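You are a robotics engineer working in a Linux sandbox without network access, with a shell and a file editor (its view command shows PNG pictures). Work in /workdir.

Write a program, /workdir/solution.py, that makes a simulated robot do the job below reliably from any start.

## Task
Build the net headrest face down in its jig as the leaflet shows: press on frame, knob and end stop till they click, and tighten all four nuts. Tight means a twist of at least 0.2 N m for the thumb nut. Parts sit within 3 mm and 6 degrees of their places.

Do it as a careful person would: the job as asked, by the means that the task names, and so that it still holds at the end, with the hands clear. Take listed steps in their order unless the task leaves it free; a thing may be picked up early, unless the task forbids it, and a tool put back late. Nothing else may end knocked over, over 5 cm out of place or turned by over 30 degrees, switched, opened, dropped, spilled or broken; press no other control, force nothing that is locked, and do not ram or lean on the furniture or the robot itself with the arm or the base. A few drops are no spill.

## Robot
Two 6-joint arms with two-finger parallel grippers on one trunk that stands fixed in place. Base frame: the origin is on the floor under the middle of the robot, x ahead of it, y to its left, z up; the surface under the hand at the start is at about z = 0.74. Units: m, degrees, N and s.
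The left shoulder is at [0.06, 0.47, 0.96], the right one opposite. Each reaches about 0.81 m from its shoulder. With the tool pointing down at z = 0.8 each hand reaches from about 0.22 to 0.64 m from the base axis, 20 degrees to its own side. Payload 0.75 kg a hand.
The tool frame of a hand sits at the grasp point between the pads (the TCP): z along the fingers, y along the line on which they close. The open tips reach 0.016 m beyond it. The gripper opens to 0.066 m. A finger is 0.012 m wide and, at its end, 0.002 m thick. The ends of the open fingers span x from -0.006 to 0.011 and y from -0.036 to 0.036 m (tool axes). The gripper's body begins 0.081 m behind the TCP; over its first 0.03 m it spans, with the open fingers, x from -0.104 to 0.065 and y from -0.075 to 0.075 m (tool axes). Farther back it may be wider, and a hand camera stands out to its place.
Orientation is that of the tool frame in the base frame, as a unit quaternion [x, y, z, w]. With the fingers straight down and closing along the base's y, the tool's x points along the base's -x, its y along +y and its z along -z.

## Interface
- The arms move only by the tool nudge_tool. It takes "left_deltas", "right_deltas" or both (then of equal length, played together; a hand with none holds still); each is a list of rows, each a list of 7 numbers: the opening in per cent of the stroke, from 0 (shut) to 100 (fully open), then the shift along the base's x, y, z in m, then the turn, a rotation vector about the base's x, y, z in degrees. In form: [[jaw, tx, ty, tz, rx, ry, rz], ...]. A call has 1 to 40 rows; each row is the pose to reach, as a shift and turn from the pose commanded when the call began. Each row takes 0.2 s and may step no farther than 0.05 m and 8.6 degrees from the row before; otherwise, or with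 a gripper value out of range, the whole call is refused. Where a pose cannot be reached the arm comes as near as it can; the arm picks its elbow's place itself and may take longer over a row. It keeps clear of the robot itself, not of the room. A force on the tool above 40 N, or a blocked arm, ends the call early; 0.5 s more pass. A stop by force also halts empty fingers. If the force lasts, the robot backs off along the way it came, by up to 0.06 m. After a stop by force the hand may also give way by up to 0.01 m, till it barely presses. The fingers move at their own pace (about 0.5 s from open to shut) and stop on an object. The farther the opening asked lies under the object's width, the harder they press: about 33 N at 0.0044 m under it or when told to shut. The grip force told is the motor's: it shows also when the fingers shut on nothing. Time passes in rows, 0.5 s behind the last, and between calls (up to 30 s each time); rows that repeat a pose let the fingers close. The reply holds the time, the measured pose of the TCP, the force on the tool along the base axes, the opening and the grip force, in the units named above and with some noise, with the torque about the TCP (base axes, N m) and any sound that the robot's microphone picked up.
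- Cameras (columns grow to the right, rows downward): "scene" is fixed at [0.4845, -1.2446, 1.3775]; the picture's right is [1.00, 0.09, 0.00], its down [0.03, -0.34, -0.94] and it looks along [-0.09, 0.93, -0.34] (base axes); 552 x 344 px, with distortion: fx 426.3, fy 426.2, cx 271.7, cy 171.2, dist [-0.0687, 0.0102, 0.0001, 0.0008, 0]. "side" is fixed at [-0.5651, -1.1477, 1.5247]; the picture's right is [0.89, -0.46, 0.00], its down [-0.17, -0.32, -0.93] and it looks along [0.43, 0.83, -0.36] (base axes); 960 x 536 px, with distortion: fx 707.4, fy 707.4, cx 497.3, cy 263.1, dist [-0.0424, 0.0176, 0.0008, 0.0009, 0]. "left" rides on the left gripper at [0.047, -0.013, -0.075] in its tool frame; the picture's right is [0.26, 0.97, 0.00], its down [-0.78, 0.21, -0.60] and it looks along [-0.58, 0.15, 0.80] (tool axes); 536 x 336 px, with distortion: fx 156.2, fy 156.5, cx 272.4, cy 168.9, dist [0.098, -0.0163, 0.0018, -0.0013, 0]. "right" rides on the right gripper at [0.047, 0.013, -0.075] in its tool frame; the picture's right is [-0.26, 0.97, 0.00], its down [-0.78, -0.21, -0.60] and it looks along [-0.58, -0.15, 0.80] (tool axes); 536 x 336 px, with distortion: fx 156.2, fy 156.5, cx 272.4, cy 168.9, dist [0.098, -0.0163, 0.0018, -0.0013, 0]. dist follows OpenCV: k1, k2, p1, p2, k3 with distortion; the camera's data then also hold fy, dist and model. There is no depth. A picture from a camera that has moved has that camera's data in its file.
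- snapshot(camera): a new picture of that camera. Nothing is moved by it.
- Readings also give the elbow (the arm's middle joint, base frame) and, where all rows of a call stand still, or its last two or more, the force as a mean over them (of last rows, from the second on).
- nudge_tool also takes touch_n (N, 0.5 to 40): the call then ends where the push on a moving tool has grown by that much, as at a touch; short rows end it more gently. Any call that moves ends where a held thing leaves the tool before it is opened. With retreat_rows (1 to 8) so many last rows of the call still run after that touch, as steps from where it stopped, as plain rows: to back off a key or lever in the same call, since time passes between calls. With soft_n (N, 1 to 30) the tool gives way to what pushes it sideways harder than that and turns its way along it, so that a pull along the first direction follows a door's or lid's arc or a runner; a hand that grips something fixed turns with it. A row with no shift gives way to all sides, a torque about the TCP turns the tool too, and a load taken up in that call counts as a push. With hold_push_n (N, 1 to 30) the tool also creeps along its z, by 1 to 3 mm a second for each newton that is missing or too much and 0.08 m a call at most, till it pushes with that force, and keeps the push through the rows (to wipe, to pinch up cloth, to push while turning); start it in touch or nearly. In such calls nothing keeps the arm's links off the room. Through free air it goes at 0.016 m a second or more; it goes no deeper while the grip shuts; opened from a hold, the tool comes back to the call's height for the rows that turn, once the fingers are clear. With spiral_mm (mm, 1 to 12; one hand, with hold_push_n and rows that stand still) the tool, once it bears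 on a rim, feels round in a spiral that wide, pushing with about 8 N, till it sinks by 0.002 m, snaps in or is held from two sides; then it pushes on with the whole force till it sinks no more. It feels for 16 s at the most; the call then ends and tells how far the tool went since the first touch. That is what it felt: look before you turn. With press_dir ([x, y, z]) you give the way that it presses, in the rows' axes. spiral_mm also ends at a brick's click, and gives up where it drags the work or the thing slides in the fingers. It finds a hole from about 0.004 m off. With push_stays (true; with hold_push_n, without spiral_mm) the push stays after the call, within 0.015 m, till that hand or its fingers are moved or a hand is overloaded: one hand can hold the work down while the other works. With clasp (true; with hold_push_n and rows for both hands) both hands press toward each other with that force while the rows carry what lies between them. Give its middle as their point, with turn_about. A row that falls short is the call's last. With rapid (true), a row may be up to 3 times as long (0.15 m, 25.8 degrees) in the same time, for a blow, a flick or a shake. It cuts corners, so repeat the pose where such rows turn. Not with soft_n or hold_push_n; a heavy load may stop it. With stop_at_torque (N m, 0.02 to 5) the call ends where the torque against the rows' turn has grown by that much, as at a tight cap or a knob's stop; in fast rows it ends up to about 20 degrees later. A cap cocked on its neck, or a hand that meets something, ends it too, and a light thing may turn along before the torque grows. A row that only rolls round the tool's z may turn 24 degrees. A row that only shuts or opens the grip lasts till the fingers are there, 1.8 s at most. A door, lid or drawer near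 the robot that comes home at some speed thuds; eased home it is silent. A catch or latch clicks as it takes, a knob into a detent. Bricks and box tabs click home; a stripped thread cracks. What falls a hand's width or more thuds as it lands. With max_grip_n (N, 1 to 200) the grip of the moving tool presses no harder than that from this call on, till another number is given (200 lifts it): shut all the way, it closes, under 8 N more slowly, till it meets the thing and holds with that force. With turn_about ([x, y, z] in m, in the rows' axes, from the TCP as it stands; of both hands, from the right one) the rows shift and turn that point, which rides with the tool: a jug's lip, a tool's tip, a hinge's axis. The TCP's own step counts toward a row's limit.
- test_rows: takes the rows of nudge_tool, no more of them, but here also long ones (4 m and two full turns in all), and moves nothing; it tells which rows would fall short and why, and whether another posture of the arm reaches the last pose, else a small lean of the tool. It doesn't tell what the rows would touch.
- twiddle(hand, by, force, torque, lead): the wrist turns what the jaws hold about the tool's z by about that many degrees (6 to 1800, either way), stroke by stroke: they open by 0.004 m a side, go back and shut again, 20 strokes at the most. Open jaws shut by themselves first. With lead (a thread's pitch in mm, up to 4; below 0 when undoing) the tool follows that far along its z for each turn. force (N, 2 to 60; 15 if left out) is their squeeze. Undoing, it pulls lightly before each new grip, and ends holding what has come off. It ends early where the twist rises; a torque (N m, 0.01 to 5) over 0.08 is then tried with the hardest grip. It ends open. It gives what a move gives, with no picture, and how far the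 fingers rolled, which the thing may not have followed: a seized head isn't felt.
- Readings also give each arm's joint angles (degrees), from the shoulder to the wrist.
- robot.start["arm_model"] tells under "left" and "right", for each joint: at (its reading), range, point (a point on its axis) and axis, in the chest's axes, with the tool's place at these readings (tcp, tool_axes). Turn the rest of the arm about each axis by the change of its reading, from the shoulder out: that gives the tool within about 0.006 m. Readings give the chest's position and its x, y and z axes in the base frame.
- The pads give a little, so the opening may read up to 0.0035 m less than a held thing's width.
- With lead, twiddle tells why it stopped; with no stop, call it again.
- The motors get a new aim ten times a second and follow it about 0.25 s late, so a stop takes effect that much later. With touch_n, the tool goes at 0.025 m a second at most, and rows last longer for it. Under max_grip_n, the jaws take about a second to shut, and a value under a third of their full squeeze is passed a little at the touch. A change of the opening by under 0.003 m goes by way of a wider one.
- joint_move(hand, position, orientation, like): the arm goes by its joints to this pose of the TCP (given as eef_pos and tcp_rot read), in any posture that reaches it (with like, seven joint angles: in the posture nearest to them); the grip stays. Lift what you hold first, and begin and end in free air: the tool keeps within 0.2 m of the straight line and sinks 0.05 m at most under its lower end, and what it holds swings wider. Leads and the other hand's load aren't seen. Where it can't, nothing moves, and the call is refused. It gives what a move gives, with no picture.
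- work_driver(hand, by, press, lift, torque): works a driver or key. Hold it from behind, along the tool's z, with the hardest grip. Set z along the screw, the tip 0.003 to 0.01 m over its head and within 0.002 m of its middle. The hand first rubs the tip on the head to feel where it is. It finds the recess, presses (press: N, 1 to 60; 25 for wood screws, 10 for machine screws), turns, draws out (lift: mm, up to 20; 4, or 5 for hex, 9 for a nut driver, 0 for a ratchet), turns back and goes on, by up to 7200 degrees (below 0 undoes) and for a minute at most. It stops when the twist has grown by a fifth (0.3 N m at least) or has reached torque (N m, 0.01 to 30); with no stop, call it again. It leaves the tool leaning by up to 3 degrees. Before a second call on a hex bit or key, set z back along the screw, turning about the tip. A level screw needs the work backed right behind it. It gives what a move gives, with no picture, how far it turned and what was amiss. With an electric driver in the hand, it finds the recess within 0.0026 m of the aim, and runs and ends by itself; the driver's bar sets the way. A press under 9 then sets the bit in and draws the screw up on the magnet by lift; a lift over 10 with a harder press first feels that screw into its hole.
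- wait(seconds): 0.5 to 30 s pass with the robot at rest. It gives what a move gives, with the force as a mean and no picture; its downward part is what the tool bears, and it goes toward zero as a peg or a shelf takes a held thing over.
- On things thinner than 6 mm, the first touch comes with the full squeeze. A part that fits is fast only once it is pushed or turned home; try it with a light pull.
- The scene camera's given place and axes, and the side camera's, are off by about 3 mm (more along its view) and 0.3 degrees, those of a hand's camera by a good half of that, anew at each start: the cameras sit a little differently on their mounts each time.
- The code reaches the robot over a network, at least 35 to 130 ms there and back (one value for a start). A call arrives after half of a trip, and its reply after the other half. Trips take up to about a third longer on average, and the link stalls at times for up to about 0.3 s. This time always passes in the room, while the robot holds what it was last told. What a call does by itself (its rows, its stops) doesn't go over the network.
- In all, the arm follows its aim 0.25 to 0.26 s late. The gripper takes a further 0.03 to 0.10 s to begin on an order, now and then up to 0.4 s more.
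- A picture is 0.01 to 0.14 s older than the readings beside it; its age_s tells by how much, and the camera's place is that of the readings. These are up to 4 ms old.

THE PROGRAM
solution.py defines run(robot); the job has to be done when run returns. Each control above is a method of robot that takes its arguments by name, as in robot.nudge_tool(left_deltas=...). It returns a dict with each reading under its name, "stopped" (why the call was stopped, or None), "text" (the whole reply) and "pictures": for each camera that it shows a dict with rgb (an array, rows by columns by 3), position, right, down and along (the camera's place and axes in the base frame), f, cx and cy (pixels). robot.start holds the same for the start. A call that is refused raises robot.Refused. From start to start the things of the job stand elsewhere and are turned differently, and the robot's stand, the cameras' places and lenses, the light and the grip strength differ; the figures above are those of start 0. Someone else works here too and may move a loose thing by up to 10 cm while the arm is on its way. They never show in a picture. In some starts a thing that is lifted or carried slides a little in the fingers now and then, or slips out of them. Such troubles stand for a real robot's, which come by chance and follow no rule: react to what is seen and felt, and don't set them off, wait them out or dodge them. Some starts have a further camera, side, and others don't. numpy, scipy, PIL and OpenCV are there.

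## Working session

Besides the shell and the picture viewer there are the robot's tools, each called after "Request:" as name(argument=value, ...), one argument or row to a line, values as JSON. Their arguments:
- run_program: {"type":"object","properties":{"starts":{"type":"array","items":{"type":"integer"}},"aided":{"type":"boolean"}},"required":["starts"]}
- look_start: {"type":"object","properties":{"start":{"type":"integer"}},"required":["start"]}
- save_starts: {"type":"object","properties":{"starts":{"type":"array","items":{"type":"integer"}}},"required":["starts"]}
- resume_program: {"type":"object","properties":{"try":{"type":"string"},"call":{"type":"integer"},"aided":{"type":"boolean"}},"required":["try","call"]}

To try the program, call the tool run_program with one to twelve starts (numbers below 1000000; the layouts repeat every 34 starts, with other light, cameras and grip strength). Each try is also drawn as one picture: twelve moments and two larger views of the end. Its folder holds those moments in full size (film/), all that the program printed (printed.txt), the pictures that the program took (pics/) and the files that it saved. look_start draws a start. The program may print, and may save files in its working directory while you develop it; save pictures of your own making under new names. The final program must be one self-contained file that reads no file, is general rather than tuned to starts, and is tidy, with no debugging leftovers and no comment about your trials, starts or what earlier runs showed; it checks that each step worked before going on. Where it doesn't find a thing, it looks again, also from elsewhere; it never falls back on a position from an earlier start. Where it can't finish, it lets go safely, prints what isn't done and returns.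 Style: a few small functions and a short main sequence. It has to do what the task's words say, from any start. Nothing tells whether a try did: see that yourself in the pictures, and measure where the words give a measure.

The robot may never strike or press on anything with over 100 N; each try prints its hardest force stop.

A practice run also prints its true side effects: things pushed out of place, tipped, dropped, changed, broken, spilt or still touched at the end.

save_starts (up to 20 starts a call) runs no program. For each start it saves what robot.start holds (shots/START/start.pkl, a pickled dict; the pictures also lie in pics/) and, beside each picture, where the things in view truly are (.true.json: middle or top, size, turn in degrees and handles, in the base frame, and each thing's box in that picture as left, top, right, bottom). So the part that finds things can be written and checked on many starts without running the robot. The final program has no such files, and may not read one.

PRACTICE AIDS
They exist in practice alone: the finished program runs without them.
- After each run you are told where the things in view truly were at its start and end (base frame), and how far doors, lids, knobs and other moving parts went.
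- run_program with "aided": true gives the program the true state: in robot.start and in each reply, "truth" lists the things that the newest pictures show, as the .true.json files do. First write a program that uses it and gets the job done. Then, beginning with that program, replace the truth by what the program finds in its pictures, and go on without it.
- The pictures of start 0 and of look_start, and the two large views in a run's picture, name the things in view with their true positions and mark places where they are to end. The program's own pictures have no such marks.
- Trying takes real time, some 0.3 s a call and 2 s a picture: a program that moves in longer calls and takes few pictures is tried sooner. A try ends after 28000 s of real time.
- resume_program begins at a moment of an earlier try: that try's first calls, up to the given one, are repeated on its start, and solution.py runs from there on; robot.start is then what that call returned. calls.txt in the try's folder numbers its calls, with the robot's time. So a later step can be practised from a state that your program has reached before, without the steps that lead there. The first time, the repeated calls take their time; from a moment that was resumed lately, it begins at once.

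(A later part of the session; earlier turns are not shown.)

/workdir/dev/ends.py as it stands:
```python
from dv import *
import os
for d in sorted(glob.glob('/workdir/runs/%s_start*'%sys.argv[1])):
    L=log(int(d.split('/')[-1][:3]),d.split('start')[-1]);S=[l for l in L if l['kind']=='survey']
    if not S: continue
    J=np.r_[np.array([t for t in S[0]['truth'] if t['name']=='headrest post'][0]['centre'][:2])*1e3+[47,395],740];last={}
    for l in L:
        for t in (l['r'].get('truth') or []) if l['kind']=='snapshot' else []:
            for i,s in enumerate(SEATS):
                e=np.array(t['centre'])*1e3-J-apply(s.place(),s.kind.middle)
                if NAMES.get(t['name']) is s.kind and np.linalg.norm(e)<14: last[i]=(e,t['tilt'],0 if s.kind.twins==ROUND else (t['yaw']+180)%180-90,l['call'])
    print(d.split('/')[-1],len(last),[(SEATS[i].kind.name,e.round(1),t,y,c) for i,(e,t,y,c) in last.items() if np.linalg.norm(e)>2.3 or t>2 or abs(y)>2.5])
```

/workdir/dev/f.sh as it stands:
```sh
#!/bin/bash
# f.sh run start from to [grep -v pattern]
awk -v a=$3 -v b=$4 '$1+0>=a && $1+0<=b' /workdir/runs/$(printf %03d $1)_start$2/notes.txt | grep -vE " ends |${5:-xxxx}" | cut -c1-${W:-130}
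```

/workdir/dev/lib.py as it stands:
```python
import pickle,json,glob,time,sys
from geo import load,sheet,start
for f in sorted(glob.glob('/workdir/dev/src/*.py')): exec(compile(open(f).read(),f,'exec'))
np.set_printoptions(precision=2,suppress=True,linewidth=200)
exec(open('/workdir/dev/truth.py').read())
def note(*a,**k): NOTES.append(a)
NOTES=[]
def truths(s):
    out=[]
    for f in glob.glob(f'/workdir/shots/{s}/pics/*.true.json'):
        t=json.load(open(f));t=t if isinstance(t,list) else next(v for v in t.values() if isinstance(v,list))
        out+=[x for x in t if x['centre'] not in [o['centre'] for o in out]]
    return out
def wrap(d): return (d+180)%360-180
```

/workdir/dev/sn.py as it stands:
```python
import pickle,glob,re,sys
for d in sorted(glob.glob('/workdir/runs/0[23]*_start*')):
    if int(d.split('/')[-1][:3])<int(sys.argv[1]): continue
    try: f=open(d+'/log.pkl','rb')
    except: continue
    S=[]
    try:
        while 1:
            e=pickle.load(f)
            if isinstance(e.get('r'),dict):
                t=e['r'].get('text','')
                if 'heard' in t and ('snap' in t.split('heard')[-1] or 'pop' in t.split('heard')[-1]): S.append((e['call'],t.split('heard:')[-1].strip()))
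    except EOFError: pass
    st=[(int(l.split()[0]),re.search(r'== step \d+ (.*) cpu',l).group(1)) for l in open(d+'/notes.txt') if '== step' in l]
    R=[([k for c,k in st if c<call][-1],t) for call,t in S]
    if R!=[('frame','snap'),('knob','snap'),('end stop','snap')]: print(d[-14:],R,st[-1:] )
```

Request:
run_program(
  starts=[123,124,125,127,128,130,131,132,133,134,138,143],
  aided=true,
)

```text
start 123: the program ran to its end; ended at 2667 s after 1035 calls; force stops 0; side effects: none; picture: runs/031_start123/film.png
truly, at the start (base frame, m): net panel middle [0.552, 0.259, 0.751], turned 1.0 degrees; neck cushion middle [0.609, -0.238, 0.751], turned 4.0 degrees; tilt pawl middle [0.378, -0.431, 0.747], turned 45.0 degrees; collar saddle middle [0.663, -0.167, 0.77], turned -16.0 degrees; lift pawl middle [0.409, -0.261, 0.746], turned -28.0 degrees; headrest post middle [0.533, -0.375, 0.752], turned -90.0 degrees; collar cover middle [0.481, -0.145, 0.746], turned 147.0 degrees; pivot liner middle [0.362, -0.353, 0.748], turned -24.0 degrees; pivot clamp middle [0.367, 0.187, 0.746], turned -87.0 degrees; pivot liner middle [0.301, -0.302, 0.748], turned -35.0 degrees; pivot clamp middle [0.425, 0.137, 0.746], turned -30.0 degrees; headrest frame middle [0.513, 0.462, 0.769], turned 149.0 degrees; coat knob middle [0.318, 0.298, 0.754], turned -167.0 degrees; end stop middle [0.321, -0.048, 0.747], turned 122.0 degrees; thumb nut middle [0.322, 0.064, 0.747], turned 147.0 degrees; thumb nut middle [0.392, -0.138, 0.747], turned 74.0 degrees
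truly, at the end (base frame, m): net panel middle [0.579, 0.019, 0.761], turned -90.0 degrees; neck cushion middle [0.55, 0.019, 0.763], turned 90.0 degrees; tilt pawl middle [0.558, 0.019, 0.79], turned -90.0 degrees; collar saddle middle [0.43, 0.02, 0.826], turned 89.0 degrees; lift pawl middle [0.429, 0.02, 0.81], turned 89.0 degrees; headrest post middle [0.447, 0.021, 0.813], turned -90.0 degrees; collar cover middle [0.43, 0.02, 0.839], turned -91.0 degrees; pivot liner middle [0.537, -0.021, 0.791], turned 90.0 degrees; pivot clamp middle [0.537, -0.033, 0.805], turned -91.0 degrees; pivot liner middle [0.537, 0.059, 0.791], turned -90.0 degrees; pivot clamp middle [0.537, 0.072, 0.805], turned 90.0 degrees; headrest frame middle [0.579, 0.019, 0.795], turned -90.0 degrees; coat knob middle [0.487, 0.021, 0.846], turned 93.0 degrees; end stop middle [0.359, 0.02, 0.84], turned 122.0 degrees; thumb nut middle [0.537, 0.083, 0.819], turned 166.0 degrees; thumb nut middle [0.537, -0.045, 0.819], turned -95.0 degrees
1034 2660s ALL DONE

start 124: the program ran to its end; ended at 2233 s after 908 calls; force stops 0; side effects: none; picture: runs/031_start124/film.png
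truly, at the start (base frame, m): net panel middle [0.512, 0.263, 0.751], turned 0.0 degrees; neck cushion middle [0.59, -0.276, 0.751], turned 0.0 degrees; tilt pawl middle [0.354, -0.153, 0.747], turned 37.0 degrees; collar saddle middle [0.59, -0.184, 0.77], turned -140.0 degrees; lift pawl middle [0.372, -0.339, 0.746], turned -150.0 degrees; headrest post middle [0.533, -0.375, 0.752], turned -90.0 degrees; collar cover middle [0.417, -0.225, 0.746], turned 17.0 degrees; pivot liner middle [0.347, 0.092, 0.748], turned -166.0 degrees; pivot clamp middle [0.355, 0.364, 0.746], turned -127.0 degrees; pivot liner middle [0.404, -0.135, 0.748], turned -54.0 degrees; pivot clamp middle [0.456, 0.118, 0.746], turned 57.0 degrees; headrest frame middle [0.588, 0.462, 0.769], turned 160.0 degrees; coat knob middle [0.326, 0.22, 0.754], turned -95.0 degrees; end stop middle [0.343, -0.1, 0.747], turned -18.0 degrees; thumb nut middle [0.328, 0.155, 0.747], turned 1.0 degrees; thumb nut middle [0.327, -0.005, 0.747], turned 0.0 degrees
truly, at the end (base frame, m): net panel middle [0.58, 0.02, 0.761], turned -91.0 degrees; neck cushion middle [0.552, 0.02, 0.763], turned 90.0 degrees; tilt pawl middle [0.559, 0.02, 0.79], turned 90.0 degrees; collar saddle middle [0.43, 0.02, 0.826], turned -90.0 degrees; lift pawl middle [0.43, 0.019, 0.81], turned 90.0 degrees; headrest post middle [0.447, 0.019, 0.813], turned -90.0 degrees; collar cover middle [0.43, 0.019, 0.839], turned -91.0 degrees; pivot liner middle [0.538, 0.061, 0.791], turned -90.0 degrees; pivot clamp middle [0.538, -0.032, 0.805], turned -89.0 degrees; pivot liner middle [0.537, -0.02, 0.791], turned 90.0 degrees; pivot clamp middle [0.538, 0.072, 0.805], turned 89.0 degrees; headrest frame middle [0.58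, 0.02, 0.795], turned -90.0 degrees; coat knob middle [0.488, 0.019, 0.846], turned -155.0 degrees; end stop middle [0.36, 0.02, 0.84], turned -18.0 degrees; thumb nut middle [0.538, 0.084, 0.819], turned 103.0 degrees; thumb nut middle [0.538, -0.044, 0.819], turned 81.0 degrees
907 2226s ALL DONE

start 125: the program ran to its end; ended at 2339 s after 938 calls; force stops 0; side effects: none; picture: runs/031_start125/film.png
truly, at the start (base frame, m): net panel middle [0.529, 0.285, 0.751], turned 0.0 degrees; neck cushion middle [0.556, -0.28, 0.751], turned -4.0 degrees; tilt pawl middle [0.358, -0.013, 0.747], turned -96.0 degrees; collar saddle middle [0.613, -0.194, 0.77], turned -143.0 degrees; lift pawl middle [0.43, -0.149, 0.746], turned 179.0 degrees; headrest post middle [0.533, -0.375, 0.752], turned -90.0 degrees; collar cover middle [0.592, -0.491, 0.746], turned 156.0 degrees; pivot liner middle [0.489, -0.167, 0.748], turned -101.0 degrees; pivot clamp middle [0.346, 0.216, 0.746], turned 65.0 degrees; pivot liner middle [0.428, -0.262, 0.748], turned -116.0 degrees; pivot clamp middle [0.346, 0.075, 0.746], turned 152.0 degrees; headrest frame middle [0.514, 0.443, 0.769], turned -9.0 degrees; coat knob middle [0.48, 0.158, 0.754], turned 98.0 degrees; end stop middle [0.374, -0.093, 0.747], turned 35.0 degrees; thumb nut middle [0.347, 0.148, 0.747], turned -120.0 degrees; thumb nut middle [0.32, -0.176, 0.747], turned -105.0 degrees
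truly, at the end (base frame, m): net panel middle [0.58, 0.02, 0.761], turned -90.0 degrees; neck cushion middle [0.552, 0.02, 0.763], turned 89.0 degrees; tilt pawl middle [0.559, 0.02, 0.79], turned -90.0 degrees; collar saddle middle [0.43, 0.019, 0.826], turned -90.0 degrees; lift pawl middle [0.431, 0.019, 0.81], turned 90.0 degrees; headrest post middle [0.447, 0.02, 0.813], turned -90.0 degrees; collar cover middle [0.431, 0.02, 0.839], turned -91.0 degrees; pivot liner middle [0.538, 0.06, 0.791], turned 90.0 degrees; pivot clamp middle [0.538, -0.032, 0.805], turned -90.0 degrees; pivot liner middle [0.538, -0.02, 0.791], turned 90.0 degrees; pivot clamp middle [0.538, 0.072, 0.805], turned 89.0 degrees; headrest frame middle [0.58, 0.02, 0.795], turned -90.0 degrees; coat knob middle [0.488, 0.02, 0.846], turned 39.0 degrees; end stop middle [0.36, 0.019, 0.84], turned 35.0 degrees; thumb nut middle [0.43, -0.021, 0.852], turned -55.0 degrees; thumb nut middle [0.538, -0.044, 0.819], turned 40.0 degrees
454 1028s TROUBLE the thumb nut isn't where it was
937 2333s ALL DONE

start 127: the program ran to its end; ended at 2090 s after 849 calls; force stops 0; side effects: none; picture: runs/031_start127/film.png
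truly, at the start (base frame, m): net panel middle [0.482, 0.225, 0.751], turned -1.0 degrees; neck cushion middle [0.549, -0.317, 0.751], turned 12.0 degrees; tilt pawl middle [0.255, -0.374, 0.747], turned 120.0 degrees; collar saddle middle [0.606, -0.224, 0.771], turned 26.0 degrees; lift pawl middle [0.322, -0.355, 0.746], turned 163.0 degrees; headrest post middle [0.483, -0.425, 0.752], turned -90.0 degrees; collar cover middle [0.363, -0.21, 0.746], turned -86.0 degrees; pivot liner middle [0.343, -0.468, 0.748], turned -66.0 degrees; pivot clamp middle [0.341, 0.05, 0.746], turned -149.0 degrees; pivot liner middle [0.315, -0.075, 0.748], turned 171.0 degrees; pivot clamp middle [0.277, 0.032, 0.746], turned -78.0 degrees; headrest frame middle [0.518, 0.385, 0.769], turned 6.0 degrees; coat knob middle [0.341, 0.117, 0.754], turned -12.0 degrees; end stop middle [0.266, -0.191, 0.747], turned -30.0 degrees; thumb nut middle [0.333, 0.388, 0.747], turned 128.0 degrees; thumb nut middle [0.26, -0.255, 0.747], turned 66.0 degrees
truly, at the end (base frame, m): net panel middle [0.53, -0.03, 0.761], turned -90.0 degrees; neck cushion middle [0.503, -0.03, 0.763], turned 89.0 degrees; tilt pawl middle [0.509, -0.03, 0.79], turned -90.0 degrees; collar saddle middle [0.38, -0.031, 0.826], turned 90.0 degrees; lift pawl middle [0.38, -0.03, 0.81], turned -91.0 degrees; headrest post middle [0.398, -0.031, 0.813], turned -91.0 degrees; collar cover middle [0.381, -0.031, 0.839], turned 90.0 degrees; pivot liner middle [0.488, 0.01, 0.791], turned 90.0 degrees; pivot clamp middle [0.488, 0.022, 0.805], turned 89.0 degrees; pivot liner middle [0.488, -0.07, 0.791], turned 90.0 degrees; pivot clamp middle [0.488, -0.083, 0.805], turned -89.0 degrees; headrest frame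 middle [0.53, -0.03, 0.795], turned -90.0 degrees; coat knob middle [0.438, -0.031, 0.846], turned -72.0 degrees; end stop middle [0.31, -0.03, 0.84], turned -151.0 degrees; thumb nut middle [0.489, 0.034, 0.819], turned -178.0 degrees; thumb nut middle [0.38, -0.071, 0.852], turned 33.0 degrees
848 2084s ALL DONE

start 128: the program ran to its end; ended at 2196 s after 851 calls; force stops 0; side effects: none; picture: runs/031_start128/film.png
truly, at the start (base frame, m): net panel middle [0.481, 0.257, 0.751], turned 0.0 degrees; neck cushion middle [0.51, -0.28, 0.751], turned 0.0 degrees; tilt pawl middle [0.358, -0.094, 0.747], turned 50.0 degrees; collar saddle middle [0.538, -0.196, 0.77], turned -27.0 degrees; lift pawl middle [0.257, -0.214, 0.746], turned 11.0 degrees; headrest post middle [0.433, -0.375, 0.752], turned -90.0 degrees; collar cover middle [0.394, -0.187, 0.746], turned 16.0 degrees; pivot liner middle [0.359, 0.168, 0.748], turned -61.0 degrees; pivot clamp middle [0.301, 0.162, 0.746], turned 23.0 degrees; pivot clamp middle [0.606, 0.013, 0.746], turned -69.0 degrees; headrest frame middle [0.441, 0.48, 0.769], turned 37.0 degrees; end stop middle [0.276, 0.078, 0.747], turned -58.0 degrees; thumb nut middle [0.268, 0.296, 0.747], turned -163.0 degrees; thumb nut middle [0.257, -0.097, 0.747], turned -76.0 degrees; thumb nut middle [0.343, 0.101, 0.747], turned 88.0 degrees; thumb nut middle [0.206, -0.383, 0.747], turned 110.0 degrees
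truly, at the end (base frame, m): net panel middle [0.48, 0.02, 0.761], turned -91.0 degrees; neck cushion middle [0.451, 0.021, 0.763], turned 89.0 degrees; tilt pawl middle [0.459, 0.019, 0.79], turned 89.0 degrees; collar saddle middle [0.33, 0.019, 0.826], turned 90.0 degrees; lift pawl middle [0.33, 0.02, 0.81], turned -90.0 degrees; headrest post middle [0.347, 0.019, 0.813], turned -91.0 degrees; collar cover middle [0.331, 0.02, 0.839], turned 90.0 degrees; pivot liner middle [0.438, 0.06, 0.791], turned 89.0 degrees; pivot clamp middle [0.438, 0.072, 0.805], turned 87.0 degrees; pivot liner middle [0.437, -0.02, 0.791], turned 89.0 degrees; pivot clamp middle [0.437, -0.033, 0.805], turned -90.0 degrees; headrest frame middle [0.48, 0.02, 0.795], turned -91.0 degrees; coat knob middle [0.387, 0.019, 0.846], turned 86.0 degrees; thumb nut middle [0.437, -0.044, 0.819], turned 50.0 degrees; thumb nut middle [0.33, -0.021, 0.852], turned 138.0 degrees; thumb nut middle [0.33, 0.059, 0.852], turned -108.0 degrees
798 2074s TROUBLE the knob isn't where it was
850 2190s ALL DONE

start 130: the program ran to its end; ended at 1985 s after 764 calls; force stops 0; side effects: none; picture: runs/031_start130/film.png
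truly, at the start (base frame, m): net panel middle [0.48, 0.2, 0.751], turned 7.0 degrees; neck cushion middle [0.57, -0.322, 0.751], turned 16.0 degrees; tilt pawl middle [0.438, -0.156, 0.747], turned 144.0 degrees; collar saddle middle [0.572, -0.22, 0.77], turned -153.0 degrees; lift pawl middle [0.327, -0.384, 0.746], turned 177.0 degrees; headrest post middle [0.483, -0.425, 0.752], turned -90.0 degrees; collar cover middle [0.355, -0.246, 0.746], turned -131.0 degrees; pivot liner middle [0.635, -0.125, 0.748], turned -43.0 degrees; pivot clamp middle [0.309, -0.039, 0.746], turned -180.0 degrees; pivot liner middle [0.322, -0.488, 0.748], turned 60.0 degrees; pivot clamp middle [0.281, 0.258, 0.746], turned -128.0 degrees; headrest frame middle [0.531, 0.419, 0.769], turned -147.0 degrees; coat knob middle [0.325, 0.072, 0.754], turned -107.0 degrees; end stop middle [0.254, -0.241, 0.747], turned -115.0 degrees; thumb nut middle [0.267, 0.02, 0.747], turned -140.0 degrees; thumb nut middle [0.297, -0.122, 0.747], turned -9.0 degrees
truly, at the end (base frame, m): net panel middle [0.53, -0.031, 0.761], turned -91.0 degrees; neck cushion middle [0.503, -0.031, 0.763], turned 89.0 degrees; collar saddle middle [0.38, -0.03, 0.826], turned -90.0 degrees; lift pawl middle [0.379, -0.03, 0.81], turned -90.0 degrees; headrest post middle [0.398, -0.03, 0.813], turned -90.0 degrees; collar cover middle [0.38, -0.029, 0.839], turned -90.0 degrees; pivot liner middle [0.488, -0.071, 0.791], turned -90.0 degrees; pivot clamp middle [0.488, -0.082, 0.805], turned -91.0 degrees; pivot liner middle [0.488, 0.01, 0.791], turned -90.0 degrees; pivot clamp middle [0.489, 0.022, 0.805], turned 89.0 degrees; headrest frame middle [0.53, -0.031, 0.795], turned -91.0 degrees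; coat knob middle [0.325, 0.072, 0.754], turned -107.0 degrees; end stop middle [0.254, -0.241, 0.747], turned -115.0 degrees; thumb nut middle [0.557, 0.068, 0.765], turned 34.0 degrees; thumb nut middle [0.487, -0.094, 0.819], turned -165.0 degrees; thumb nut middle [0.319, 0.378, 0.747], turned -165.0 degrees
311 644s TROUBLE the clamp isn't where it was
514 1149s TROUBLE a thumb nut doesn't screw down
525 1189s TROUBLE the thumb nut doesn't sit right
solution.py:1889: UserWarning: Gimbal lock detected. Setting third angle to zero since it is not possible to uniquely determine all angles.
  move_aside(cell, plan)
543 1278s TROUBLE the thumb nut isn't where it was
659 1651s TROUBLE the thumb nut isn't to be seen
764 1985s TROUBLE the thumb nut isn't to be seen
764 1985s 'dev stop'

start 131: the program ran to its end; ended at 2460 s after 1025 calls; force stops 0; side effects: none; picture: runs/031_start131/film.png
truly, at the start (base frame, m): net panel middle [0.484, 0.255, 0.751], turned -3.0 degrees; neck cushion middle [0.627, -0.27, 0.751], turned -11.0 degrees; tilt pawl middle [0.395, -0.423, 0.747], turned 178.0 degrees; collar saddle middle [0.586, -0.171, 0.77], turned 3.0 degrees; lift pawl middle [0.458, -0.275, 0.746], turned -93.0 degrees; headrest post middle [0.533, -0.375, 0.752], turned -90.0 degrees; collar cover middle [0.426, -0.197, 0.746], turned -4.0 degrees; pivot liner middle [0.379, -0.275, 0.748], turned 41.0 degrees; pivot clamp middle [0.428, -0.102, 0.746], turned 60.0 degrees; pivot liner middle [0.359, 0.065, 0.748], turned 20.0 degrees; pivot clamp middle [0.303, 0.013, 0.746], turned 1.0 degrees; headrest frame middle [0.465, 0.482, 0.769], turned 25.0 degrees; coat knob middle [0.427, 0.098, 0.754], turned 11.0 degrees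; end stop middle [0.388, -0.337, 0.747], turned -40.0 degrees; thumb nut middle [0.344, -0.08, 0.747], turned 131.0 degrees; thumb nut middle [0.433, 0.156, 0.747], turned -86.0 degrees
truly, at the end (base frame, m): net panel middle [0.58, 0.019, 0.761], turned -90.0 degrees; neck cushion middle [0.552, 0.02, 0.763], turned 90.0 degrees; collar saddle middle [0.43, 0.019, 0.826], turned 90.0 degrees; lift pawl middle [0.43, 0.02, 0.81], turned -90.0 degrees; headrest post middle [0.448, 0.02, 0.813], turned -90.0 degrees; collar cover middle [0.43, 0.02, 0.839], turned 89.0 degrees; pivot liner middle [0.538, 0.06, 0.791], turned 90.0 degrees; pivot clamp middle [0.538, -0.032, 0.805], turned -89.0 degrees; pivot liner middle [0.538, -0.021, 0.791], turned 90.0 degrees; pivot clamp middle [0.538, 0.071, 0.805], turned 90.0 degrees; headrest frame middle [0.58, 0.019, 0.795], turned -90.0 degrees; coat knob middle [0.488, 0.02, 0.846], turned 31.0 degrees; end stop middle [0.36, 0.02, 0.84], turned -41.0 degrees; thumb nut middle [0.43, -0.021, 0.852], turned 164.0 degrees; thumb nut middle [0.43, 0.059, 0.852], turned -125.0 degrees; thumb nut middle [0.539, 0.083, 0.819], turned 98.0 degrees
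115 328s TROUBLE the cushion isn't where it was
1024 2453s ALL DONE

start 132: the program ran to its end; ended at 2254 s after 903 calls; force stops 0; side effects: none; picture: runs/031_start132/film.png
truly, at the start (base frame, m): net panel middle [0.512, 0.263, 0.751], turned 0.0 degrees; neck cushion middle [0.58, -0.289, 0.751], turned -2.0 degrees; tilt pawl middle [0.532, -0.228, 0.747], turned -29.0 degrees; collar saddle middle [0.663, -0.185, 0.77], turned -116.0 degrees; lift pawl middle [0.378, -0.439, 0.746], turned 88.0 degrees; headrest post middle [0.533, -0.375, 0.752], turned -90.0 degrees; collar cover middle [0.434, -0.198, 0.746], turned -8.0 degrees; pivot liner middle [0.416, 0.175, 0.748], turned 102.0 degrees; pivot clamp middle [0.404, 0.119, 0.746], turned 179.0 degrees; pivot liner middle [0.345, -0.126, 0.748], turned -80.0 degrees; pivot clamp middle [0.327, 0.118, 0.746], turned 110.0 degrees; headrest frame middle [0.509, 0.43, 0.769], turned 4.0 degrees; coat knob middle [0.324, 0.421, 0.754], turned 84.0 degrees; end stop middle [0.407, -0.135, 0.747], turned -112.0 degrees; thumb nut middle [0.438, -0.084, 0.747], turned -149.0 degrees; thumb nut middle [0.579, -0.187, 0.747], turned -77.0 degrees
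truly, at the end (base frame, m): net panel middle [0.58, 0.02, 0.761], turned -90.0 degrees; neck cushion middle [0.552, 0.021, 0.763], turned 89.0 degrees; tilt pawl middle [0.559, 0.021, 0.79], turned 90.0 degrees; collar saddle middle [0.43, 0.02, 0.826], turned -90.0 degrees; lift pawl middle [0.429, 0.02, 0.81], turned -90.0 degrees; headrest post middle [0.448, 0.02, 0.813], turned -90.0 degrees; collar cover middle [0.429, 0.019, 0.839], turned 90.0 degrees; pivot liner middle [0.538, 0.061, 0.791], turned -90.0 degrees; pivot clamp middle [0.538, 0.073, 0.805], turned 89.0 degrees; pivot liner middle [0.539, -0.02, 0.791], turned -89.0 degrees; pivot clamp middle [0.538, -0.031, 0.805], turned -90.0 degrees; headrest frame middle [0.58, 0.02, 0.795], turned -90.0 degrees; coat knob middle [0.489, 0.02, 0.846], turned -56.0 degrees; thumb nut middle [0.43, -0.02, 0.852], turned 91.0 degrees; thumb nut middle [0.43, 0.06, 0.852], turned -23.0 degrees; thumb nut middle [0.539, 0.084, 0.819], turned 139.0 degrees
902 2248s ALL DONE

start 133: the program ran to its end; ended at 2936 s after 1115 calls; force stops 0; side effects: none; picture: runs/031_start133/film.png
truly, at the start (base frame, m): net panel middle [0.518, 0.052, 0.751], turned -1.0 degrees; neck cushion middle [0.709, -0.482, 0.751], turned -177.0 degrees; tilt pawl middle [0.533, -0.492, 0.747], turned 31.0 degrees; collar saddle middle [0.595, -0.385, 0.771], turned -10.0 degrees; lift pawl middle [0.343, -0.403, 0.746], turned -78.0 degrees; headrest post middle [0.533, -0.575, 0.752], turned -90.0 degrees; collar cover middle [0.456, -0.388, 0.746], turned 10.0 degrees; pivot liner middle [0.353, -0.032, 0.748], turned -165.0 degrees; pivot clamp middle [0.42, -0.065, 0.746], turned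 -128.0 degrees; pivot liner middle [0.594, -0.444, 0.748], turned -178.0 degrees; pivot clamp middle [0.337, -0.339, 0.746], turned 51.0 degrees; headrest frame middle [0.524, 0.222, 0.769], turned 5.0 degrees; coat knob middle [0.325, 0.059, 0.754], turned 127.0 degrees; end stop middle [0.428, -0.282, 0.747], turned -45.0 degrees; thumb nut middle [0.37, -0.175, 0.747], turned 56.0 degrees; thumb nut middle [0.399, -0.682, 0.747], turned 171.0 degrees
truly, at the end (base frame, m): net panel middle [0.58, -0.181, 0.761], turned -90.0 degrees; neck cushion middle [0.551, -0.181, 0.763], turned -90.0 degrees; tilt pawl middle [0.559, -0.181, 0.79], turned -91.0 degrees; collar saddle middle [0.43, -0.179, 0.826], turned -91.0 degrees; lift pawl middle [0.431, -0.179, 0.81], turned -91.0 degrees; headrest post middle [0.447, -0.179, 0.813], turned -90.0 degrees; collar cover middle [0.431, -0.18, 0.839], turned 89.0 degrees; pivot liner middle [0.538, -0.221, 0.791], turned 90.0 degrees; pivot clamp middle [0.538, -0.234, 0.805], turned -90.0 degrees; pivot liner middle [0.538, -0.14, 0.791], turned 90.0 degrees; pivot clamp middle [0.538, -0.128, 0.805], turned 88.0 degrees; headrest frame middle [0.58, -0.181, 0.795], turned -90.0 degrees; coat knob middle [0.488, -0.179, 0.846], turned 86.0 degrees; end stop middle [0.36, -0.179, 0.84], turned -85.0 degrees; thumb nut middle [0.538, -0.117, 0.819], turned 23.0 degrees; thumb nut middle [0.537, -0.245, 0.819], turned 130.0 degrees
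79 272s TROUBLE the net panel isn't where it was
126 405s TROUBLE the right arm was held up (stopped in row 7 (right hand): the held thing left the tool; the comm
243 659s TROUBLE the right arm was held up (stopped in row 7 (right hand): the held thing left the tool; the comm
314 842s TROUBLE the tilt pawl doesn't sit right
1114 2930s ALL DONE

start 134: the program ran to its end; ended at 2603 s after 1034 calls; force stops 0; side effects: none; picture: runs/031_start134/film.png
truly, at the start (base frame, m): net panel middle [0.545, 0.273, 0.751], turned -9.0 degrees; neck cushion middle [0.583, -0.254, 0.751], turned 0.0 degrees; tilt pawl middle [0.457, -0.102, 0.747], turned -15.0 degrees; collar saddle middle [0.544, -0.189, 0.77], turned 6.0 degrees; lift pawl middle [0.33, 0.013, 0.746], turned -68.0 degrees; headrest post middle [0.533, -0.375, 0.752], turned -90.0 degrees; collar cover middle [0.341, -0.371, 0.746], turned -180.0 degrees; pivot liner middle [0.447, -0.176, 0.748], turned -3.0 degrees; pivot clamp middle [0.451, 0.112, 0.747], turned -107.0 degrees; pivot liner middle [0.445, -0.238, 0.748], turned 73.0 degrees; pivot clamp middle [0.376, 0.124, 0.747], turned -91.0 degrees; headrest frame middle [0.511, 0.446, 0.769], turned -6.0 degrees; coat knob middle [0.33, 0.071, 0.754], turned -11.0 degrees; end stop middle [0.393, -0.267, 0.747], turned -49.0 degrees; thumb nut middle [0.322, 0.205, 0.747], turned -173.0 degrees; thumb nut middle [0.352, -0.11, 0.747], turned -170.0 degrees
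truly, at the end (base frame, m): net panel middle [0.58, 0.019, 0.761], turned -90.0 degrees; neck cushion middle [0.553, 0.019, 0.763], turned 89.0 degrees; tilt pawl middle [0.559, 0.019, 0.79], turned -90.0 degrees; collar saddle middle [0.43, 0.019, 0.826], turned 90.0 degrees; lift pawl middle [0.429, 0.019, 0.81], turned -90.0 degrees; headrest post middle [0.447, 0.019, 0.813], turned -90.0 degrees; collar cover middle [0.431, 0.019, 0.839], turned 90.0 degrees; pivot liner middle [0.538, 0.059, 0.791], turned 90.0 degrees; pivot clamp middle [0.538, 0.073, 0.805], turned 90.0 degrees; pivot liner middle [0.538, -0.021, 0.791], turned 90.0 degrees; pivot clamp middle [0.538, -0.032, 0.805], turned -90.0 degrees; headrest frame middle [0.58, 0.019, 0.795], turned -90.0 degrees; coat knob middle [0.488, 0.019, 0.846], turned -51.0 degrees; end stop middle [0.36, 0.019, 0.84], turned -51.0 degrees; thumb nut middle [0.43, 0.059, 0.852], turned -169.0 degrees; thumb nut middle [0.43, -0.021, 0.852], turned 5.0 degrees
218 644s TROUBLE the tilt pawl isn't where it was
1033 2596s ALL DONE

start 138: the program ran to its end; ended at 2003 s after 829 calls; force stops 0; side effects: head nut1 is still touched; picture: runs/031_start138/film.png
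truly, at the start (base frame, m): net panel middle [0.556, 0.202, 0.751], turned 5.0 degrees; neck cushion middle [0.59, -0.328, 0.751], turned -2.0 degrees; tilt pawl middle [0.422, -0.085, 0.747], turned 159.0 degrees; collar saddle middle [0.66, -0.21, 0.77], turned -171.0 degrees; lift pawl middle [0.411, -0.469, 0.746], turned -99.0 degrees; headrest post middle [0.583, -0.425, 0.752], turned -90.0 degrees; collar cover middle [0.449, -0.179, 0.746], turned 5.0 degrees; pivot liner middle [0.382, -0.293, 0.748], turned -86.0 degrees; pivot clamp middle [0.498, 0.079, 0.746], turned -58.0 degrees; pivot liner middle [0.567, -0.232, 0.748], turned -72.0 degrees; pivot clamp middle [0.394, 0.057, 0.746], turned -176.0 degrees; headrest frame middle [0.61, 0.41, 0.769], turned 30.0 degrees; coat knob middle [0.387, 0.129, 0.754], turned -81.0 degrees; end stop middle [0.43, -0.236, 0.747], turned -76.0 degrees; thumb nut middle [0.426, -0.005, 0.747], turned -26.0 degrees; thumb nut middle [0.687, -0.277, 0.747], turned 136.0 degrees
truly, at the end (base frame, m): net panel middle [0.629, -0.029, 0.761], turned -90.0 degrees; neck cushion middle [0.6, -0.03, 0.763], turned 90.0 degrees; tilt pawl middle [0.608, -0.029, 0.79], turned 90.0 degrees; collar saddle middle [0.48, -0.029, 0.826], turned -90.0 degrees; lift pawl middle [0.481, -0.029, 0.81], turned 89.0 degrees; headrest post middle [0.496, -0.03, 0.813], turned -90.0 degrees; collar cover middle [0.481, -0.029, 0.839], turned 90.0 degrees; pivot liner middle [0.587, -0.069, 0.791], turned 90.0 degrees; pivot clamp middle [0.587, 0.024, 0.805], turned 88.0 degrees; pivot liner middle [0.587, 0.01, 0.791], turned 90.0 degrees; pivot clamp middle [0.587, -0.081, 0.805], turned -90.0 degrees; headrest frame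 middle [0.629, -0.029, 0.795], turned -90.0 degrees; coat knob middle [0.626, -0.312, 0.754], turned -169.0 degrees; end stop middle [0.43, -0.236, 0.747], turned -76.0 degrees; thumb nut middle [0.584, -0.253, 0.747], turned -52.0 degrees; thumb nut middle [0.687, -0.277, 0.747], turned 136.0 degrees
160 406s TROUBLE the clamp isn't where it was
208 521s TROUBLE the frame has slid too far in the fingers
715 1637s TROUBLE a thumb nut doesn't screw down
730 1686s TROUBLE a thumb nut doesn't screw down
745 1736s TROUBLE a thumb nut doesn't screw down
760 1782s TROUBLE a thumb nut doesn't screw down
775 1832s TROUBLE a thumb nut doesn't screw down
790 1880s TROUBLE a thumb nut doesn't screw down
817 1961s TROUBLE a thumb nut doesn't screw down
828 1996s TROUBLE the thumb nut doesn't sit right
828 1996s TROUBLE Not fitted: thumb nut, thumb nut, thumb nut, knob, end stop

start 143: the program ran to its end; ended at 2553 s after 1192 calls; force stops 6, the hardest at 44 N; side effects: none; picture: runs/031_start143/film.png
truly, at the start (base frame, m): net panel middle [0.562, 0.213, 0.751], turned 0.0 degrees; neck cushion middle [0.634, -0.321, 0.751], turned 1.0 degrees; tilt pawl middle [0.495, -0.555, 0.747], turned -92.0 degrees; collar saddle middle [0.676, -0.227, 0.77], turned 37.0 degrees; lift pawl middle [0.411, -0.423, 0.746], turned 16.0 degrees; headrest post middle [0.583, -0.425, 0.752], turned -90.0 degrees; collar cover middle [0.49, -0.242, 0.746], turned 33.0 degrees; pivot liner middle [0.367, -0.252, 0.748], turned -52.0 degrees; pivot clamp middle [0.366, 0.082, 0.746], turned -3.0 degrees; pivot liner middle [0.371, -0.155, 0.748], turned 162.0 degrees; pivot clamp middle [0.421, 0.034, 0.746], turned -90.0 degrees; headrest frame middle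 [0.499, 0.398, 0.769], turned 157.0 degrees; coat knob middle [0.494, -0.105, 0.754], turned -118.0 degrees; end stop middle [0.42, -0.337, 0.747], turned 57.0 degrees; thumb nut middle [0.473, 0.086, 0.747], turned 49.0 degrees; thumb nut middle [0.367, 0.019, 0.747], turned -99.0 degrees
truly, at the end (base frame, m): net panel middle [0.636, -0.03, 0.766], turned -93.0 degrees; neck cushion middle [0.607, -0.03, 0.766], turned 87.0 degrees; tilt pawl middle [0.611, -0.029, 0.793], turned -93.0 degrees; collar saddle middle [0.48, -0.029, 0.826], turned 89.0 degrees; lift pawl middle [0.48, -0.03, 0.81], turned -91.0 degrees; headrest post middle [0.498, -0.029, 0.814], turned -91.0 degrees; collar cover middle [0.49, -0.242, 0.746], turned 33.0 degrees; pivot liner middle [0.589, -0.068, 0.792], turned 88.0 degrees; pivot clamp middle [0.499, 0.118, 0.747], turned 107.0 degrees; pivot liner middle [0.593, 0.012, 0.795], turned -92.0 degrees; pivot clamp middle [0.587, -0.081, 0.806], turned -92.0 degrees; headrest frame middle [0.633, -0.03, 0.8], turned -93.0 degrees; coat knob middle [0.494, -0.105, 0.754], turned -118.0 degrees; end stop middle [0.42, -0.337, 0.747], turned 57.0 degrees; thumb nut middle [0.361, 0.054, 0.747], turned 95.0 degrees; thumb nut middle [0.367, 0.019, 0.747], turned -99.0 degrees
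248 645s TROUBLE the fingers missed the tilt pawl
568 1240s TROUBLE the clamp doesn't go into its place
646 1426s TROUBLE the clamp doesn't go into its place
750 1640s TROUBLE the clamp doesn't go into its place
835 1821s TROUBLE the clamp doesn't go into its place
920 2005s TROUBLE the clamp doesn't go into its place
1008 2184s TROUBLE the clamp doesn't go into its place
1101 2366s TROUBLE the clamp doesn't go into its place
1185 2533s TROUBLE the clamp doesn't go into its place
1191 2547s TROUBLE Not fitted: clamp, cover, thumb nut, thumb nut, thumb nut, thumb nut, knob, end stop
```

```bash
cd /workdir/dev; python ends.py 031 | cut -c1-200 | grep -v "130\|138\|143"; python sn.py 31; for s in 123 130 138 143; do echo $s; grep " press " ../runs/031_start$s/notes.txt | cut -c1-120 | head -12; done; grep -l " press " ../runs/031*/notes.txt
```

```text
031_start123 16 []
031_start124 16 []
031_start125 16 []
031_start127 18 []
031_start128 18 [('clamp', array([ 0.1, -0.3, -0.5]), 0, -3.0, 848)]
031_start131 18 []
031_start132 16 []
031_start133 16 []
031_start134 16 []
s/031_start130 [('frame', 'snap')] [(764, 'thumb nut')]
s/031_start138 [('frame', 'snap')] [(828, 'thumb nut')]
s/031_start143 [('frame', 'snap')] [(1191, 'clamp')]
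123
144 390s press frame (-47, 0, 14.3) 4 [3.3 -1.6 4.0 -0.4 -0.5 0.1] 32.00 0
957 2424s press knob (0, 0, 28) 2 [2.0 -1.2 0.7 -0.4 -0.5 0.0] 16.00 0
982 2483s press end stop (0, 0, 13.8) 2 [1.9 -1.7 2.8 -0.5 -0.2 0.3] 0.00 0
986 2493s press end stop (0, 0, 13.8) 2 [1.6 -2.6 3.2 -0.7 -0.3 0.2] 0.00 -1
987 2496s press end stop (0, 0, 13.8) 4 [1.4 -2.1 1.4 -0.5 -0.3 -0.0] 0.00 -1
988 2500s press end stop (0, 0, 13.8) 6 [1.3 -1.8 1.3 -0.5 -0.4 -0.0] 0.00 -1
992 2512s press knob (0, 0, 28) 2 [2.4 -1.6 5.1 -0.4 -0.6 -0.1] 16.00 -1
993 2515s press knob (0, 0, 28) 4 [1.8 -1.7 0.6 -0.4 -0.5 -0.0] 16.00 -1
994 2519s press knob (0, 0, 28) 7 [2.4 -1.4 2.0 -0.4 -0.6 0.0] 16.00 -1
998 2529s press frame (-30, 95, 14.3) 4 [2.1 -2.4 3.6 -0.4 -0.8 -0.3] 16.00 -1
999 2533s press frame (-30, 95, 14.3) 9 [2.7 -1.8 2.9 -0.4 -0.7 0.1] 16.00 -1
1000 2537s press frame (-30, 95, 14.3) 15 [2.1 -1.1 1.6 -0.4 -0.4 0.1] 16.00 -1
130
155 391s press frame (-47, 0, 14.3) 4 [0.8 0.5 2.7 0.4 -0.1 -0.3] 16.00 0
138
266 667s press frame (-47, 0, 14.3) 4 [0.8 2.0 3.7 0.5 -0.3 0.1] 40.00 -1
267 671s press frame (-47, 0, 14.3) 9 [0.4 1.5 2.9 0.4 0.1 -0.1] 40.00 -1
268 674s press frame (-47, 0, 14.3) 15 [-0.4 1.6 2.6 0.2 0.3 0.1] 40.00 -1
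273 695s press frame (-30, 95, 14.3) 4 [2.8 3.1 1.9 -0.1 -0.1 0.2] 40.00 0
143
238 625s press frame (-47, 0, 14.3) 4 [1.3 0.8 2.8 0.5 -0.4 -0.1] 40.00 0
../runs/031_start123/notes.txt
../runs/031_start130/notes.txt
../runs/031_start138/notes.txt
../runs/031_start143/notes.txt
```

```bash
cd /workdir/dev; W=140 ./f.sh 31 143 60 570 "held|seen|at grip|width|found|closer" | head -90
```

```text
70 200s leaflet 1.00 [155.0 30.0 0.0 0.0 0.0 -6.0]
86 297s plan net panel left 14.20 [-54.2 48.9 22.4] [90.0 -14.0 -140.0] [0.0 0.0 10.0]
105 340s in [0.0 0.0] [-0.6 1.0 2.2 -0.0 0.0 -0.1] 9
107 341s down [0.9 0.8 0.5 -0.1 0.5 0.2] 0.00 0
110 345s rest [0.3 -0.4 -1.2 0.1 0.1 -0.2] 0.61
110 345s truth [0.0 0.0 21.0] 0.00 0 [10.0 33.0]
110 345s == step 1 cushion cpu 56
110 345s plan cushion right 14.97 [-1.4 -56.6 28.2] [90.0 -8.0 140.0] [-28.7 0.0 12.3]
128 381s in [0.0 0.0] [1.3 -0.2 9.3 0.1 -0.4 0.0] 13.70
130 382s down [1.6 -0.6 6.1 -0.5 -0.8 -0.6] 6 0
133 386s rest [0.5 -0.5 2.1 0.1 -0.8 -0.2] 0.88
133 386s truth [-30.0 -1.0 23.0] 180.00 0 [12.0 34.0]
133 386s == step 2 frame cpu 59
133 386s plan frame left 0.20 [-34.9 3.2 19.6] [90.0 0.0 -172.0] [-65.2 379.1 0.0]
149 423s plan clamp right 1.80 [6.3 0.0 19.4] [-0.0 0.0 -156.0] [-77.0 -264.5 0.0]
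165 461s plan clamp right 2.25 [6.3 0.0 19.4] [-0.0 0.0 -156.0] [-195.9 -155.6 0.0]
182 499s plan thumb nut left 0.05 [3.2 0.0 20.1] [-0.0 0.0 -172.0] [-271.1 85.3 0.0]
200 543s plan frame left 0.20 [-34.9 -3.2 19.6] [-90.0 0.0 -172.0] [-178.9 213.5 0.0]
215 573s plan frame right 19.67 [-36.2 -53.9 22.4] [-90.0 8.0 -140.0] [0.0 0.0 26.0]
233 610s in [0.0 0.0] [0.0 0.3 5.5 0.2 -0.5 0.1] 9
238 625s REPLY nudge_tool None | heard: snap
238 625s press frame (-47, 0, 14.3) 4 [1.3 0.8 2.8 0.5 -0.4 -0.1] 40.00 0
239 627s truth [-1.0 -1.0 56.0] 0.00 0 [27.0 85.0]
239 627s == step 3 tilt pawl cpu 85
239 627s plan tilt pawl right 10.21 [8.9 2.4 23.4] [-0.0 -14.0 -140.0] [-21.3 0.0 43.3]
248 645s TROUBLE the fingers missed the tilt pawl
248 645s truth [-135.0 -525.0 7.0] -2.00 0 [0.0 14.0]
248 645s == step 3 tilt pawl cpu 86
256 666s fallen tilt pawl 96:1.66+0.04 4:1.60-0.18 85:1.66-0.04 176:1.58-0.08 [-133.5 -517.1 6.6]
262 687s fallen tilt pawl 94:1.78-0.25 3:1.66+0.24 86:1.75-0.04 177:1.64-0.08 [-133.3 -517.0 6.2]
262 687s truth [-136.0 -517.0 7.0] 6.00 0 [0.0 14.0]
262 687s plan tilt pawl right 11.01 [8.9 2.4 23.4] [-0.0 -14.0 -140.0] [-21.3 0.0 43.3]
280 727s in [0.0 0.0] [2.3 0.8 5.1 -0.0 -0.9 0.3] 5.20
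283 731s in [-0.3 0.3] [2.0 3.0 3.7 0.3 -0.5 0.1] 5.20
286 735s in [0.1 -0.6] [1.0 1.4 4.0 0.4 -0.3 -0.2] 5.20
289 739s in [0.5 0.6] [1.2 3.0 4.4 -0.2 -0.2 0.4] 5.20
292 743s in [0.0 0.0] [0.7 -0.1 0.3 -0.1 -0.1 -0.2] 5.20
294 744s down [0.7 -1.7 4.0 0.0 -0.1 -0.3] 1.80 0
297 748s rest [0.6 -0.5 -1.1 0.3 -1.6 -0.1] 0.93
297 748s truth [-22.0 0.0 50.0] 0.00 0 [43.0 57.0]
297 748s == step 4 liner cpu 103
297 748s plan liner right 5.73 [1.3 7.6 23.6] [90.0 8.0 -148.0] [-42.1 -40.1 43.3]
315 782s in [0.0 0.0] [2.1 2.9 6.3 0.5 -0.6 -0.1] 5.20
318 786s in [-0.3 0.3] [2.9 1.7 5.9 0.3 -0.5 -0.0] 5.20
321 790s in [0.1 -0.6] [1.2 0.6 0.9 0.0 -0.0 0.1] 5.20
323 791s down [0.8 0.2 3.2 -0.1 0.3 0.0] 1.80 0
326 795s rest [0.0 -0.8 1.3 0.5 0.4 -1.0] 0.90
326 795s truth [-41.0 -39.0 51.0] 179.00 0 [43.0 59.0]
326 795s truth [-259.0 -125.0 8.0] 252.00 0 [0.0 16.0]
326 795s == step 5 liner cpu 108
326 795s plan liner right 1.55 [0.0 7.6 22.0] [90.0 0.0 -148.0] [-201.1 117.3 0.0]
344 842s plan liner left 10.39 [-2.2 8.9 23.9] [90.0 -14.0 -140.0] [-42.1 40.1 43.3]
362 877s in [0.0 0.0] [-0.7 -0.3 0.2 0.1 0.1 0.2] 5.20
364 879s down [0.3 -1.2 3.7 -0.2 -0.0 0.3] 1.80 0
367 882s rest [-0.9 -0.8 -2.1 -1.5 -2.1 -0.6] 0.87
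367 882s truth [-41.0 -39.0 51.0] 179.00 0 [43.0 59.0]
367 882s truth [-40.0 41.0 54.0] 0.00 22 [42.0 66.0]
367 882s == step 6 saddle cpu 117
367 882s plan saddle right 0.70 [0.0 21.3 24.9] [90.0 0.0 -156.0] [-149.8 0.0 56.3]
386 921s in [0.0 0.0] [0.8 -0.3 1.3 -0.2 0.0 -0.2] 7.50
388 923s down [0.8 0.5 0.9 0.3 0.0 -0.1] 0.00 0
391 927s rest [0.8 0.2 -0.0 0.3 0.6 -0.2] 0.77
391 927s truth [-150.0 1.0 87.0] 180.00 0 [56.0 117.0]
391 927s == step 7 lift pawl cpu 122
391 927s plan lift pawl right 1.43 [-31.2 0.0 19.7] [-0.0 0.0 172.0] [-149.8 0.0 64.3]
408 959s in [0.0 0.0] [-1.1 -0.1 6.1 -0.3 0.2 -0.0] 12
410 961s down [-0.7 0.9 1.2 0.9 -0.0 0.7] 0.00 0
413 965s rest [0.7 -0.2 -0.7 0.1 -1.3 -0.7] 0.64
413 965s truth [-150.0 0.0 70.0] 0.00 0 [64.0 76.0]
413 965s == step 8 post cpu 126
413 965s plan post right 5.74 [-63.9 -1.8 53.5] [-0.0 8.0 164.0] [-42.1 0.0 46.2]
431 995s in [0.0 0.0] [1.2 -1.1 11.2 -0.1 -0.2 0.0] 16
433 997s down [3.4 1.0 5.5 1.3 -2.8 0.7] 0.00 0
436 1003s in [-0.3 0.3] [3.0 0.9 14.2 0.4 -0.6 -0.2] 16
439 1008s in [0.1 -0.6] [-0.2 -1.9 8.6 -0.2 0.1 -0.0] 16
441 1010s down [2.3 -0.2 3.8 0.1 -2.0 0.4] 0.00 0
443 1014s down [4.3 -0.7 8.6 1.0 -0.5 -0.6] 0.00 0
446 1019s in [0.5 0.6] [1.4 -0.6 10.1 -0.0 0.1 -0.1] 16
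448 1021s down [4.9 -0.2 5.2 0.6 -2.0 -0.3] 0.00 0
451 1027s in [0.0 0.0] [2.5 -0.3 15.0 0.3 -0.3 -0.2] 16
454 1031s in [0.8 -0.5] [1.0 -1.4 10.0 -0.1 0.2 0.0] 16
456 1033s down [1.6 0.1 2.5 -0.2 -0.7 0.3] 0.00 0
459 1037s rest [0.3 -0.1 0.6 1.8 -0.2 0.3] 0.72
459 1037s truth [-132.0 1.0 74.0] 0.00 2 [45.0 104.0]
459 1037s == step 9 clamp cpu 136
459 1037s plan clamp right 5.65 [1.6 13.3 21.1] [90.0 8.0 -156.0] [-42.1 -52.3 59.0]
478 1078s in [0.0 0.0] [-0.5 -0.0 17.3 -0.0 0.2 0.1] 25
480 1080s down [1.1 0.6 -1.9 0.2 0.0 -0.5] 0.00 0
483 1084s rest [0.7 -0.1 -2.6 -1.5 1.0 -1.8] 0.68
483 1084s truth [-76.0 -264.0 7.0] 99.00 0 [0.0 13.0]
```

```bash
cd /workdir/dev; cat dv.py | head -70; W=140 ./f.sh 31 143 355 367
```

```text
from lib import *
KN={k.name:k for k in (JIG,*KINDS)}
def log(run,st='*'):
    f=open(sorted(glob.glob(f'/workdir/runs/{run:03d}_start{st}/log.pkl')+glob.glob(f'/workdir/runs/{run:03d}_start{st}_*/log.pkl'))[0],'rb');L=[]
    while True:
        try: L.append(pickle.load(f))
        except Exception: return L
def mkview(l):
    v=View(dict(rgb=cv2.imdecode(l['png'],1),f=l['focal'][0],fy=l['focal'][1],cx=l['centre'][0],cy=l['centre'][1],dist=l['lens']),l['pose']);v.free=cv2.imdecode(l['free'],0);v.l=l;return v
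def B(b): return [(KN[n].shape,p) for n,p in b]
def show(L,call,size=(480,330),which=None,draw=True,pad=25,box=None):
    l=[l for l in L if l['kind']=='view' and l['call']<=call][-1];v=mkview(l);F=[f for f in L if f['kind']=='fit' and f['pic']==l['call']];P=[];txt=str(l['call'])
    for f in F:
        v.pose=f['pose'];P.append(v.project(v.outline(*[(s,f['move']@p) for s,p in B(f['bodies'])][0],B(f['others']))[:,:3]));txt+=' %s %.2f'%(f['bodies'][0][0].split()[-1],f['share'])
    lo,hi=np.zeros(2),np.array([536.,336])
    if which is not None and len(P)>which and len(P[which]): lo,hi=P[which].min(0)-pad,P[which].max(0)+pad
    if box: lo,hi=np.array(box[:2],float),np.array(box[2:],float)
    k=(np.array(size)/(hi-lo)).min();o=np.array(size)/2-k*(lo+hi)/2
    im=cv2.warpAffine((255*(v.rgb/255)**0.75).astype('u1'),np.array([[k,0,o[0]],[0,k,o[1]]]),size,flags=cv2.INTER_CUBIC)
    for p,c in zip(P*draw,itertools.cycle([(255,255,0),(0,255,0),(255,0,255),(0,255,255)])):
        for u in (p*k+o).round().astype(int)[::1 if k>1.5 else 2]: cv2.circle(im,tuple(map(int,u)),int(k>3),c,-1)
    cv2.putText(im,txt,(3,15),0,0.5,(255,0,0),1);return im
def views(L,a=0,b=1e9): return [l['call'] for l in L if l['kind']=='view' and a<=l['call']<=b]
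def fits(L,a=0,b=1e9,jig=False):
    for f in L:
        if f['kind']=='fit' and a<=f['call']<=b and (jig or f['by'][-1]!='look'):
            print(f['call'],f['bodies'][0][0],f['by'][-2],'%.2f'%f['share'],to_twist(inv(f['pivot'])@f['move']@f['pivot']).round(1))
def moves(L,a=0,b=1e9):
    for f in L:
        if f['kind']=='nudge_tool': r=f['r']
        if f['kind']=='follow' and a<=f['call']<=b: print(f['call'],f['hand'][0],len(f['path']),f['tool'][:3,3].round(1),'err',f['err'].round(1),'F',r.get(f['hand']+'_mean force',r[f['hand']+'_ft_force']),'w %.1f'%f['opening'])
def mosaic(V,z=12,g=None,k=1):
    g=level_grid(*TABLE_AXES,z) if g is None else g;tot=0;W=1e-6
    for view in V:
        rays, pixels = view.pose[:3, 3] - g, view.project(g)
        w = view.shows(pixels) * unit(rays)[..., 2] ** 6 * 270 ** 2 / (rays ** 2).sum(-1);tot=tot+view.colours(pixels)/view.table_colour*[130,150,170]*w[...,None];W=W+w
    return cv2.resize((tot/W[...,None]).clip(0,255).astype('u1')[::-1,::-1],None,fx=k,fy=k)
def old_colour(self):
    colours = self.rgb[self.free > 0]
    red, green, blue = colours.T
    bluish = (blue - red > 0.04 * (blue + red + 20)) & (blue > green) & (red > 0.3 * np.percentile(red, 95))
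    return np.median(colours[bluish] if bluish.any() else colours, axis=0)
_mk=mkview
def mkview(l,bodies=None):
    v=_mk(l)
    if bodies is None: v.table_colour=old_colour(v)
    else: v.balance(bodies)
    return v
355 865s held [1.1 0.9 -0.4 -0.1 0.9 0.7] 0.63 [1.4 0.8 -1.0 0.1 1.6 0.9] 0.64
357 871s held [1.1 0.8 -0.5 0.1 0.3 0.6] 0.70 [1.6 0.7 -1.3 0.2 0.5 1.0] 0.74
359 873s held [1.0 0.8 -0.4 -0.1 1.1 0.7] 0.74 [1.4 0.7 -1.0 0.1 1.3 0.9] 0.74
361 875s held [1.0 0.8 -0.4 0.0 1.5 0.6] 0.73 [1.4 0.7 -1.2 0.3 2.0 0.7] 0.74
362 877s in [0.0 0.0] [-0.7 -0.3 0.2 0.1 0.1 0.2] 5.20
364 879s held [1.0 0.9 -0.2 0.1 1.6 0.3] 0.76 [1.2 0.8 -0.9 0.2 3.0 0.5] 0.76
364 879s down [0.3 -1.2 3.7 -0.2 -0.0 0.3] 1.80 0
367 882s rest [-0.9 -0.8 -2.1 -1.5 -2.1 -0.6] 0.87
367 882s truth [-41.0 -39.0 51.0] 179.00 0 [43.0 59.0]
367 882s truth [-40.0 41.0 54.0] 0.00 22 [42.0 66.0]
367 882s == step 6 saddle cpu 117
367 882s plan saddle right 0.70 [0.0 21.3 24.9] [90.0 0.0 -156.0] [-149.8 0.0 56.3]
```

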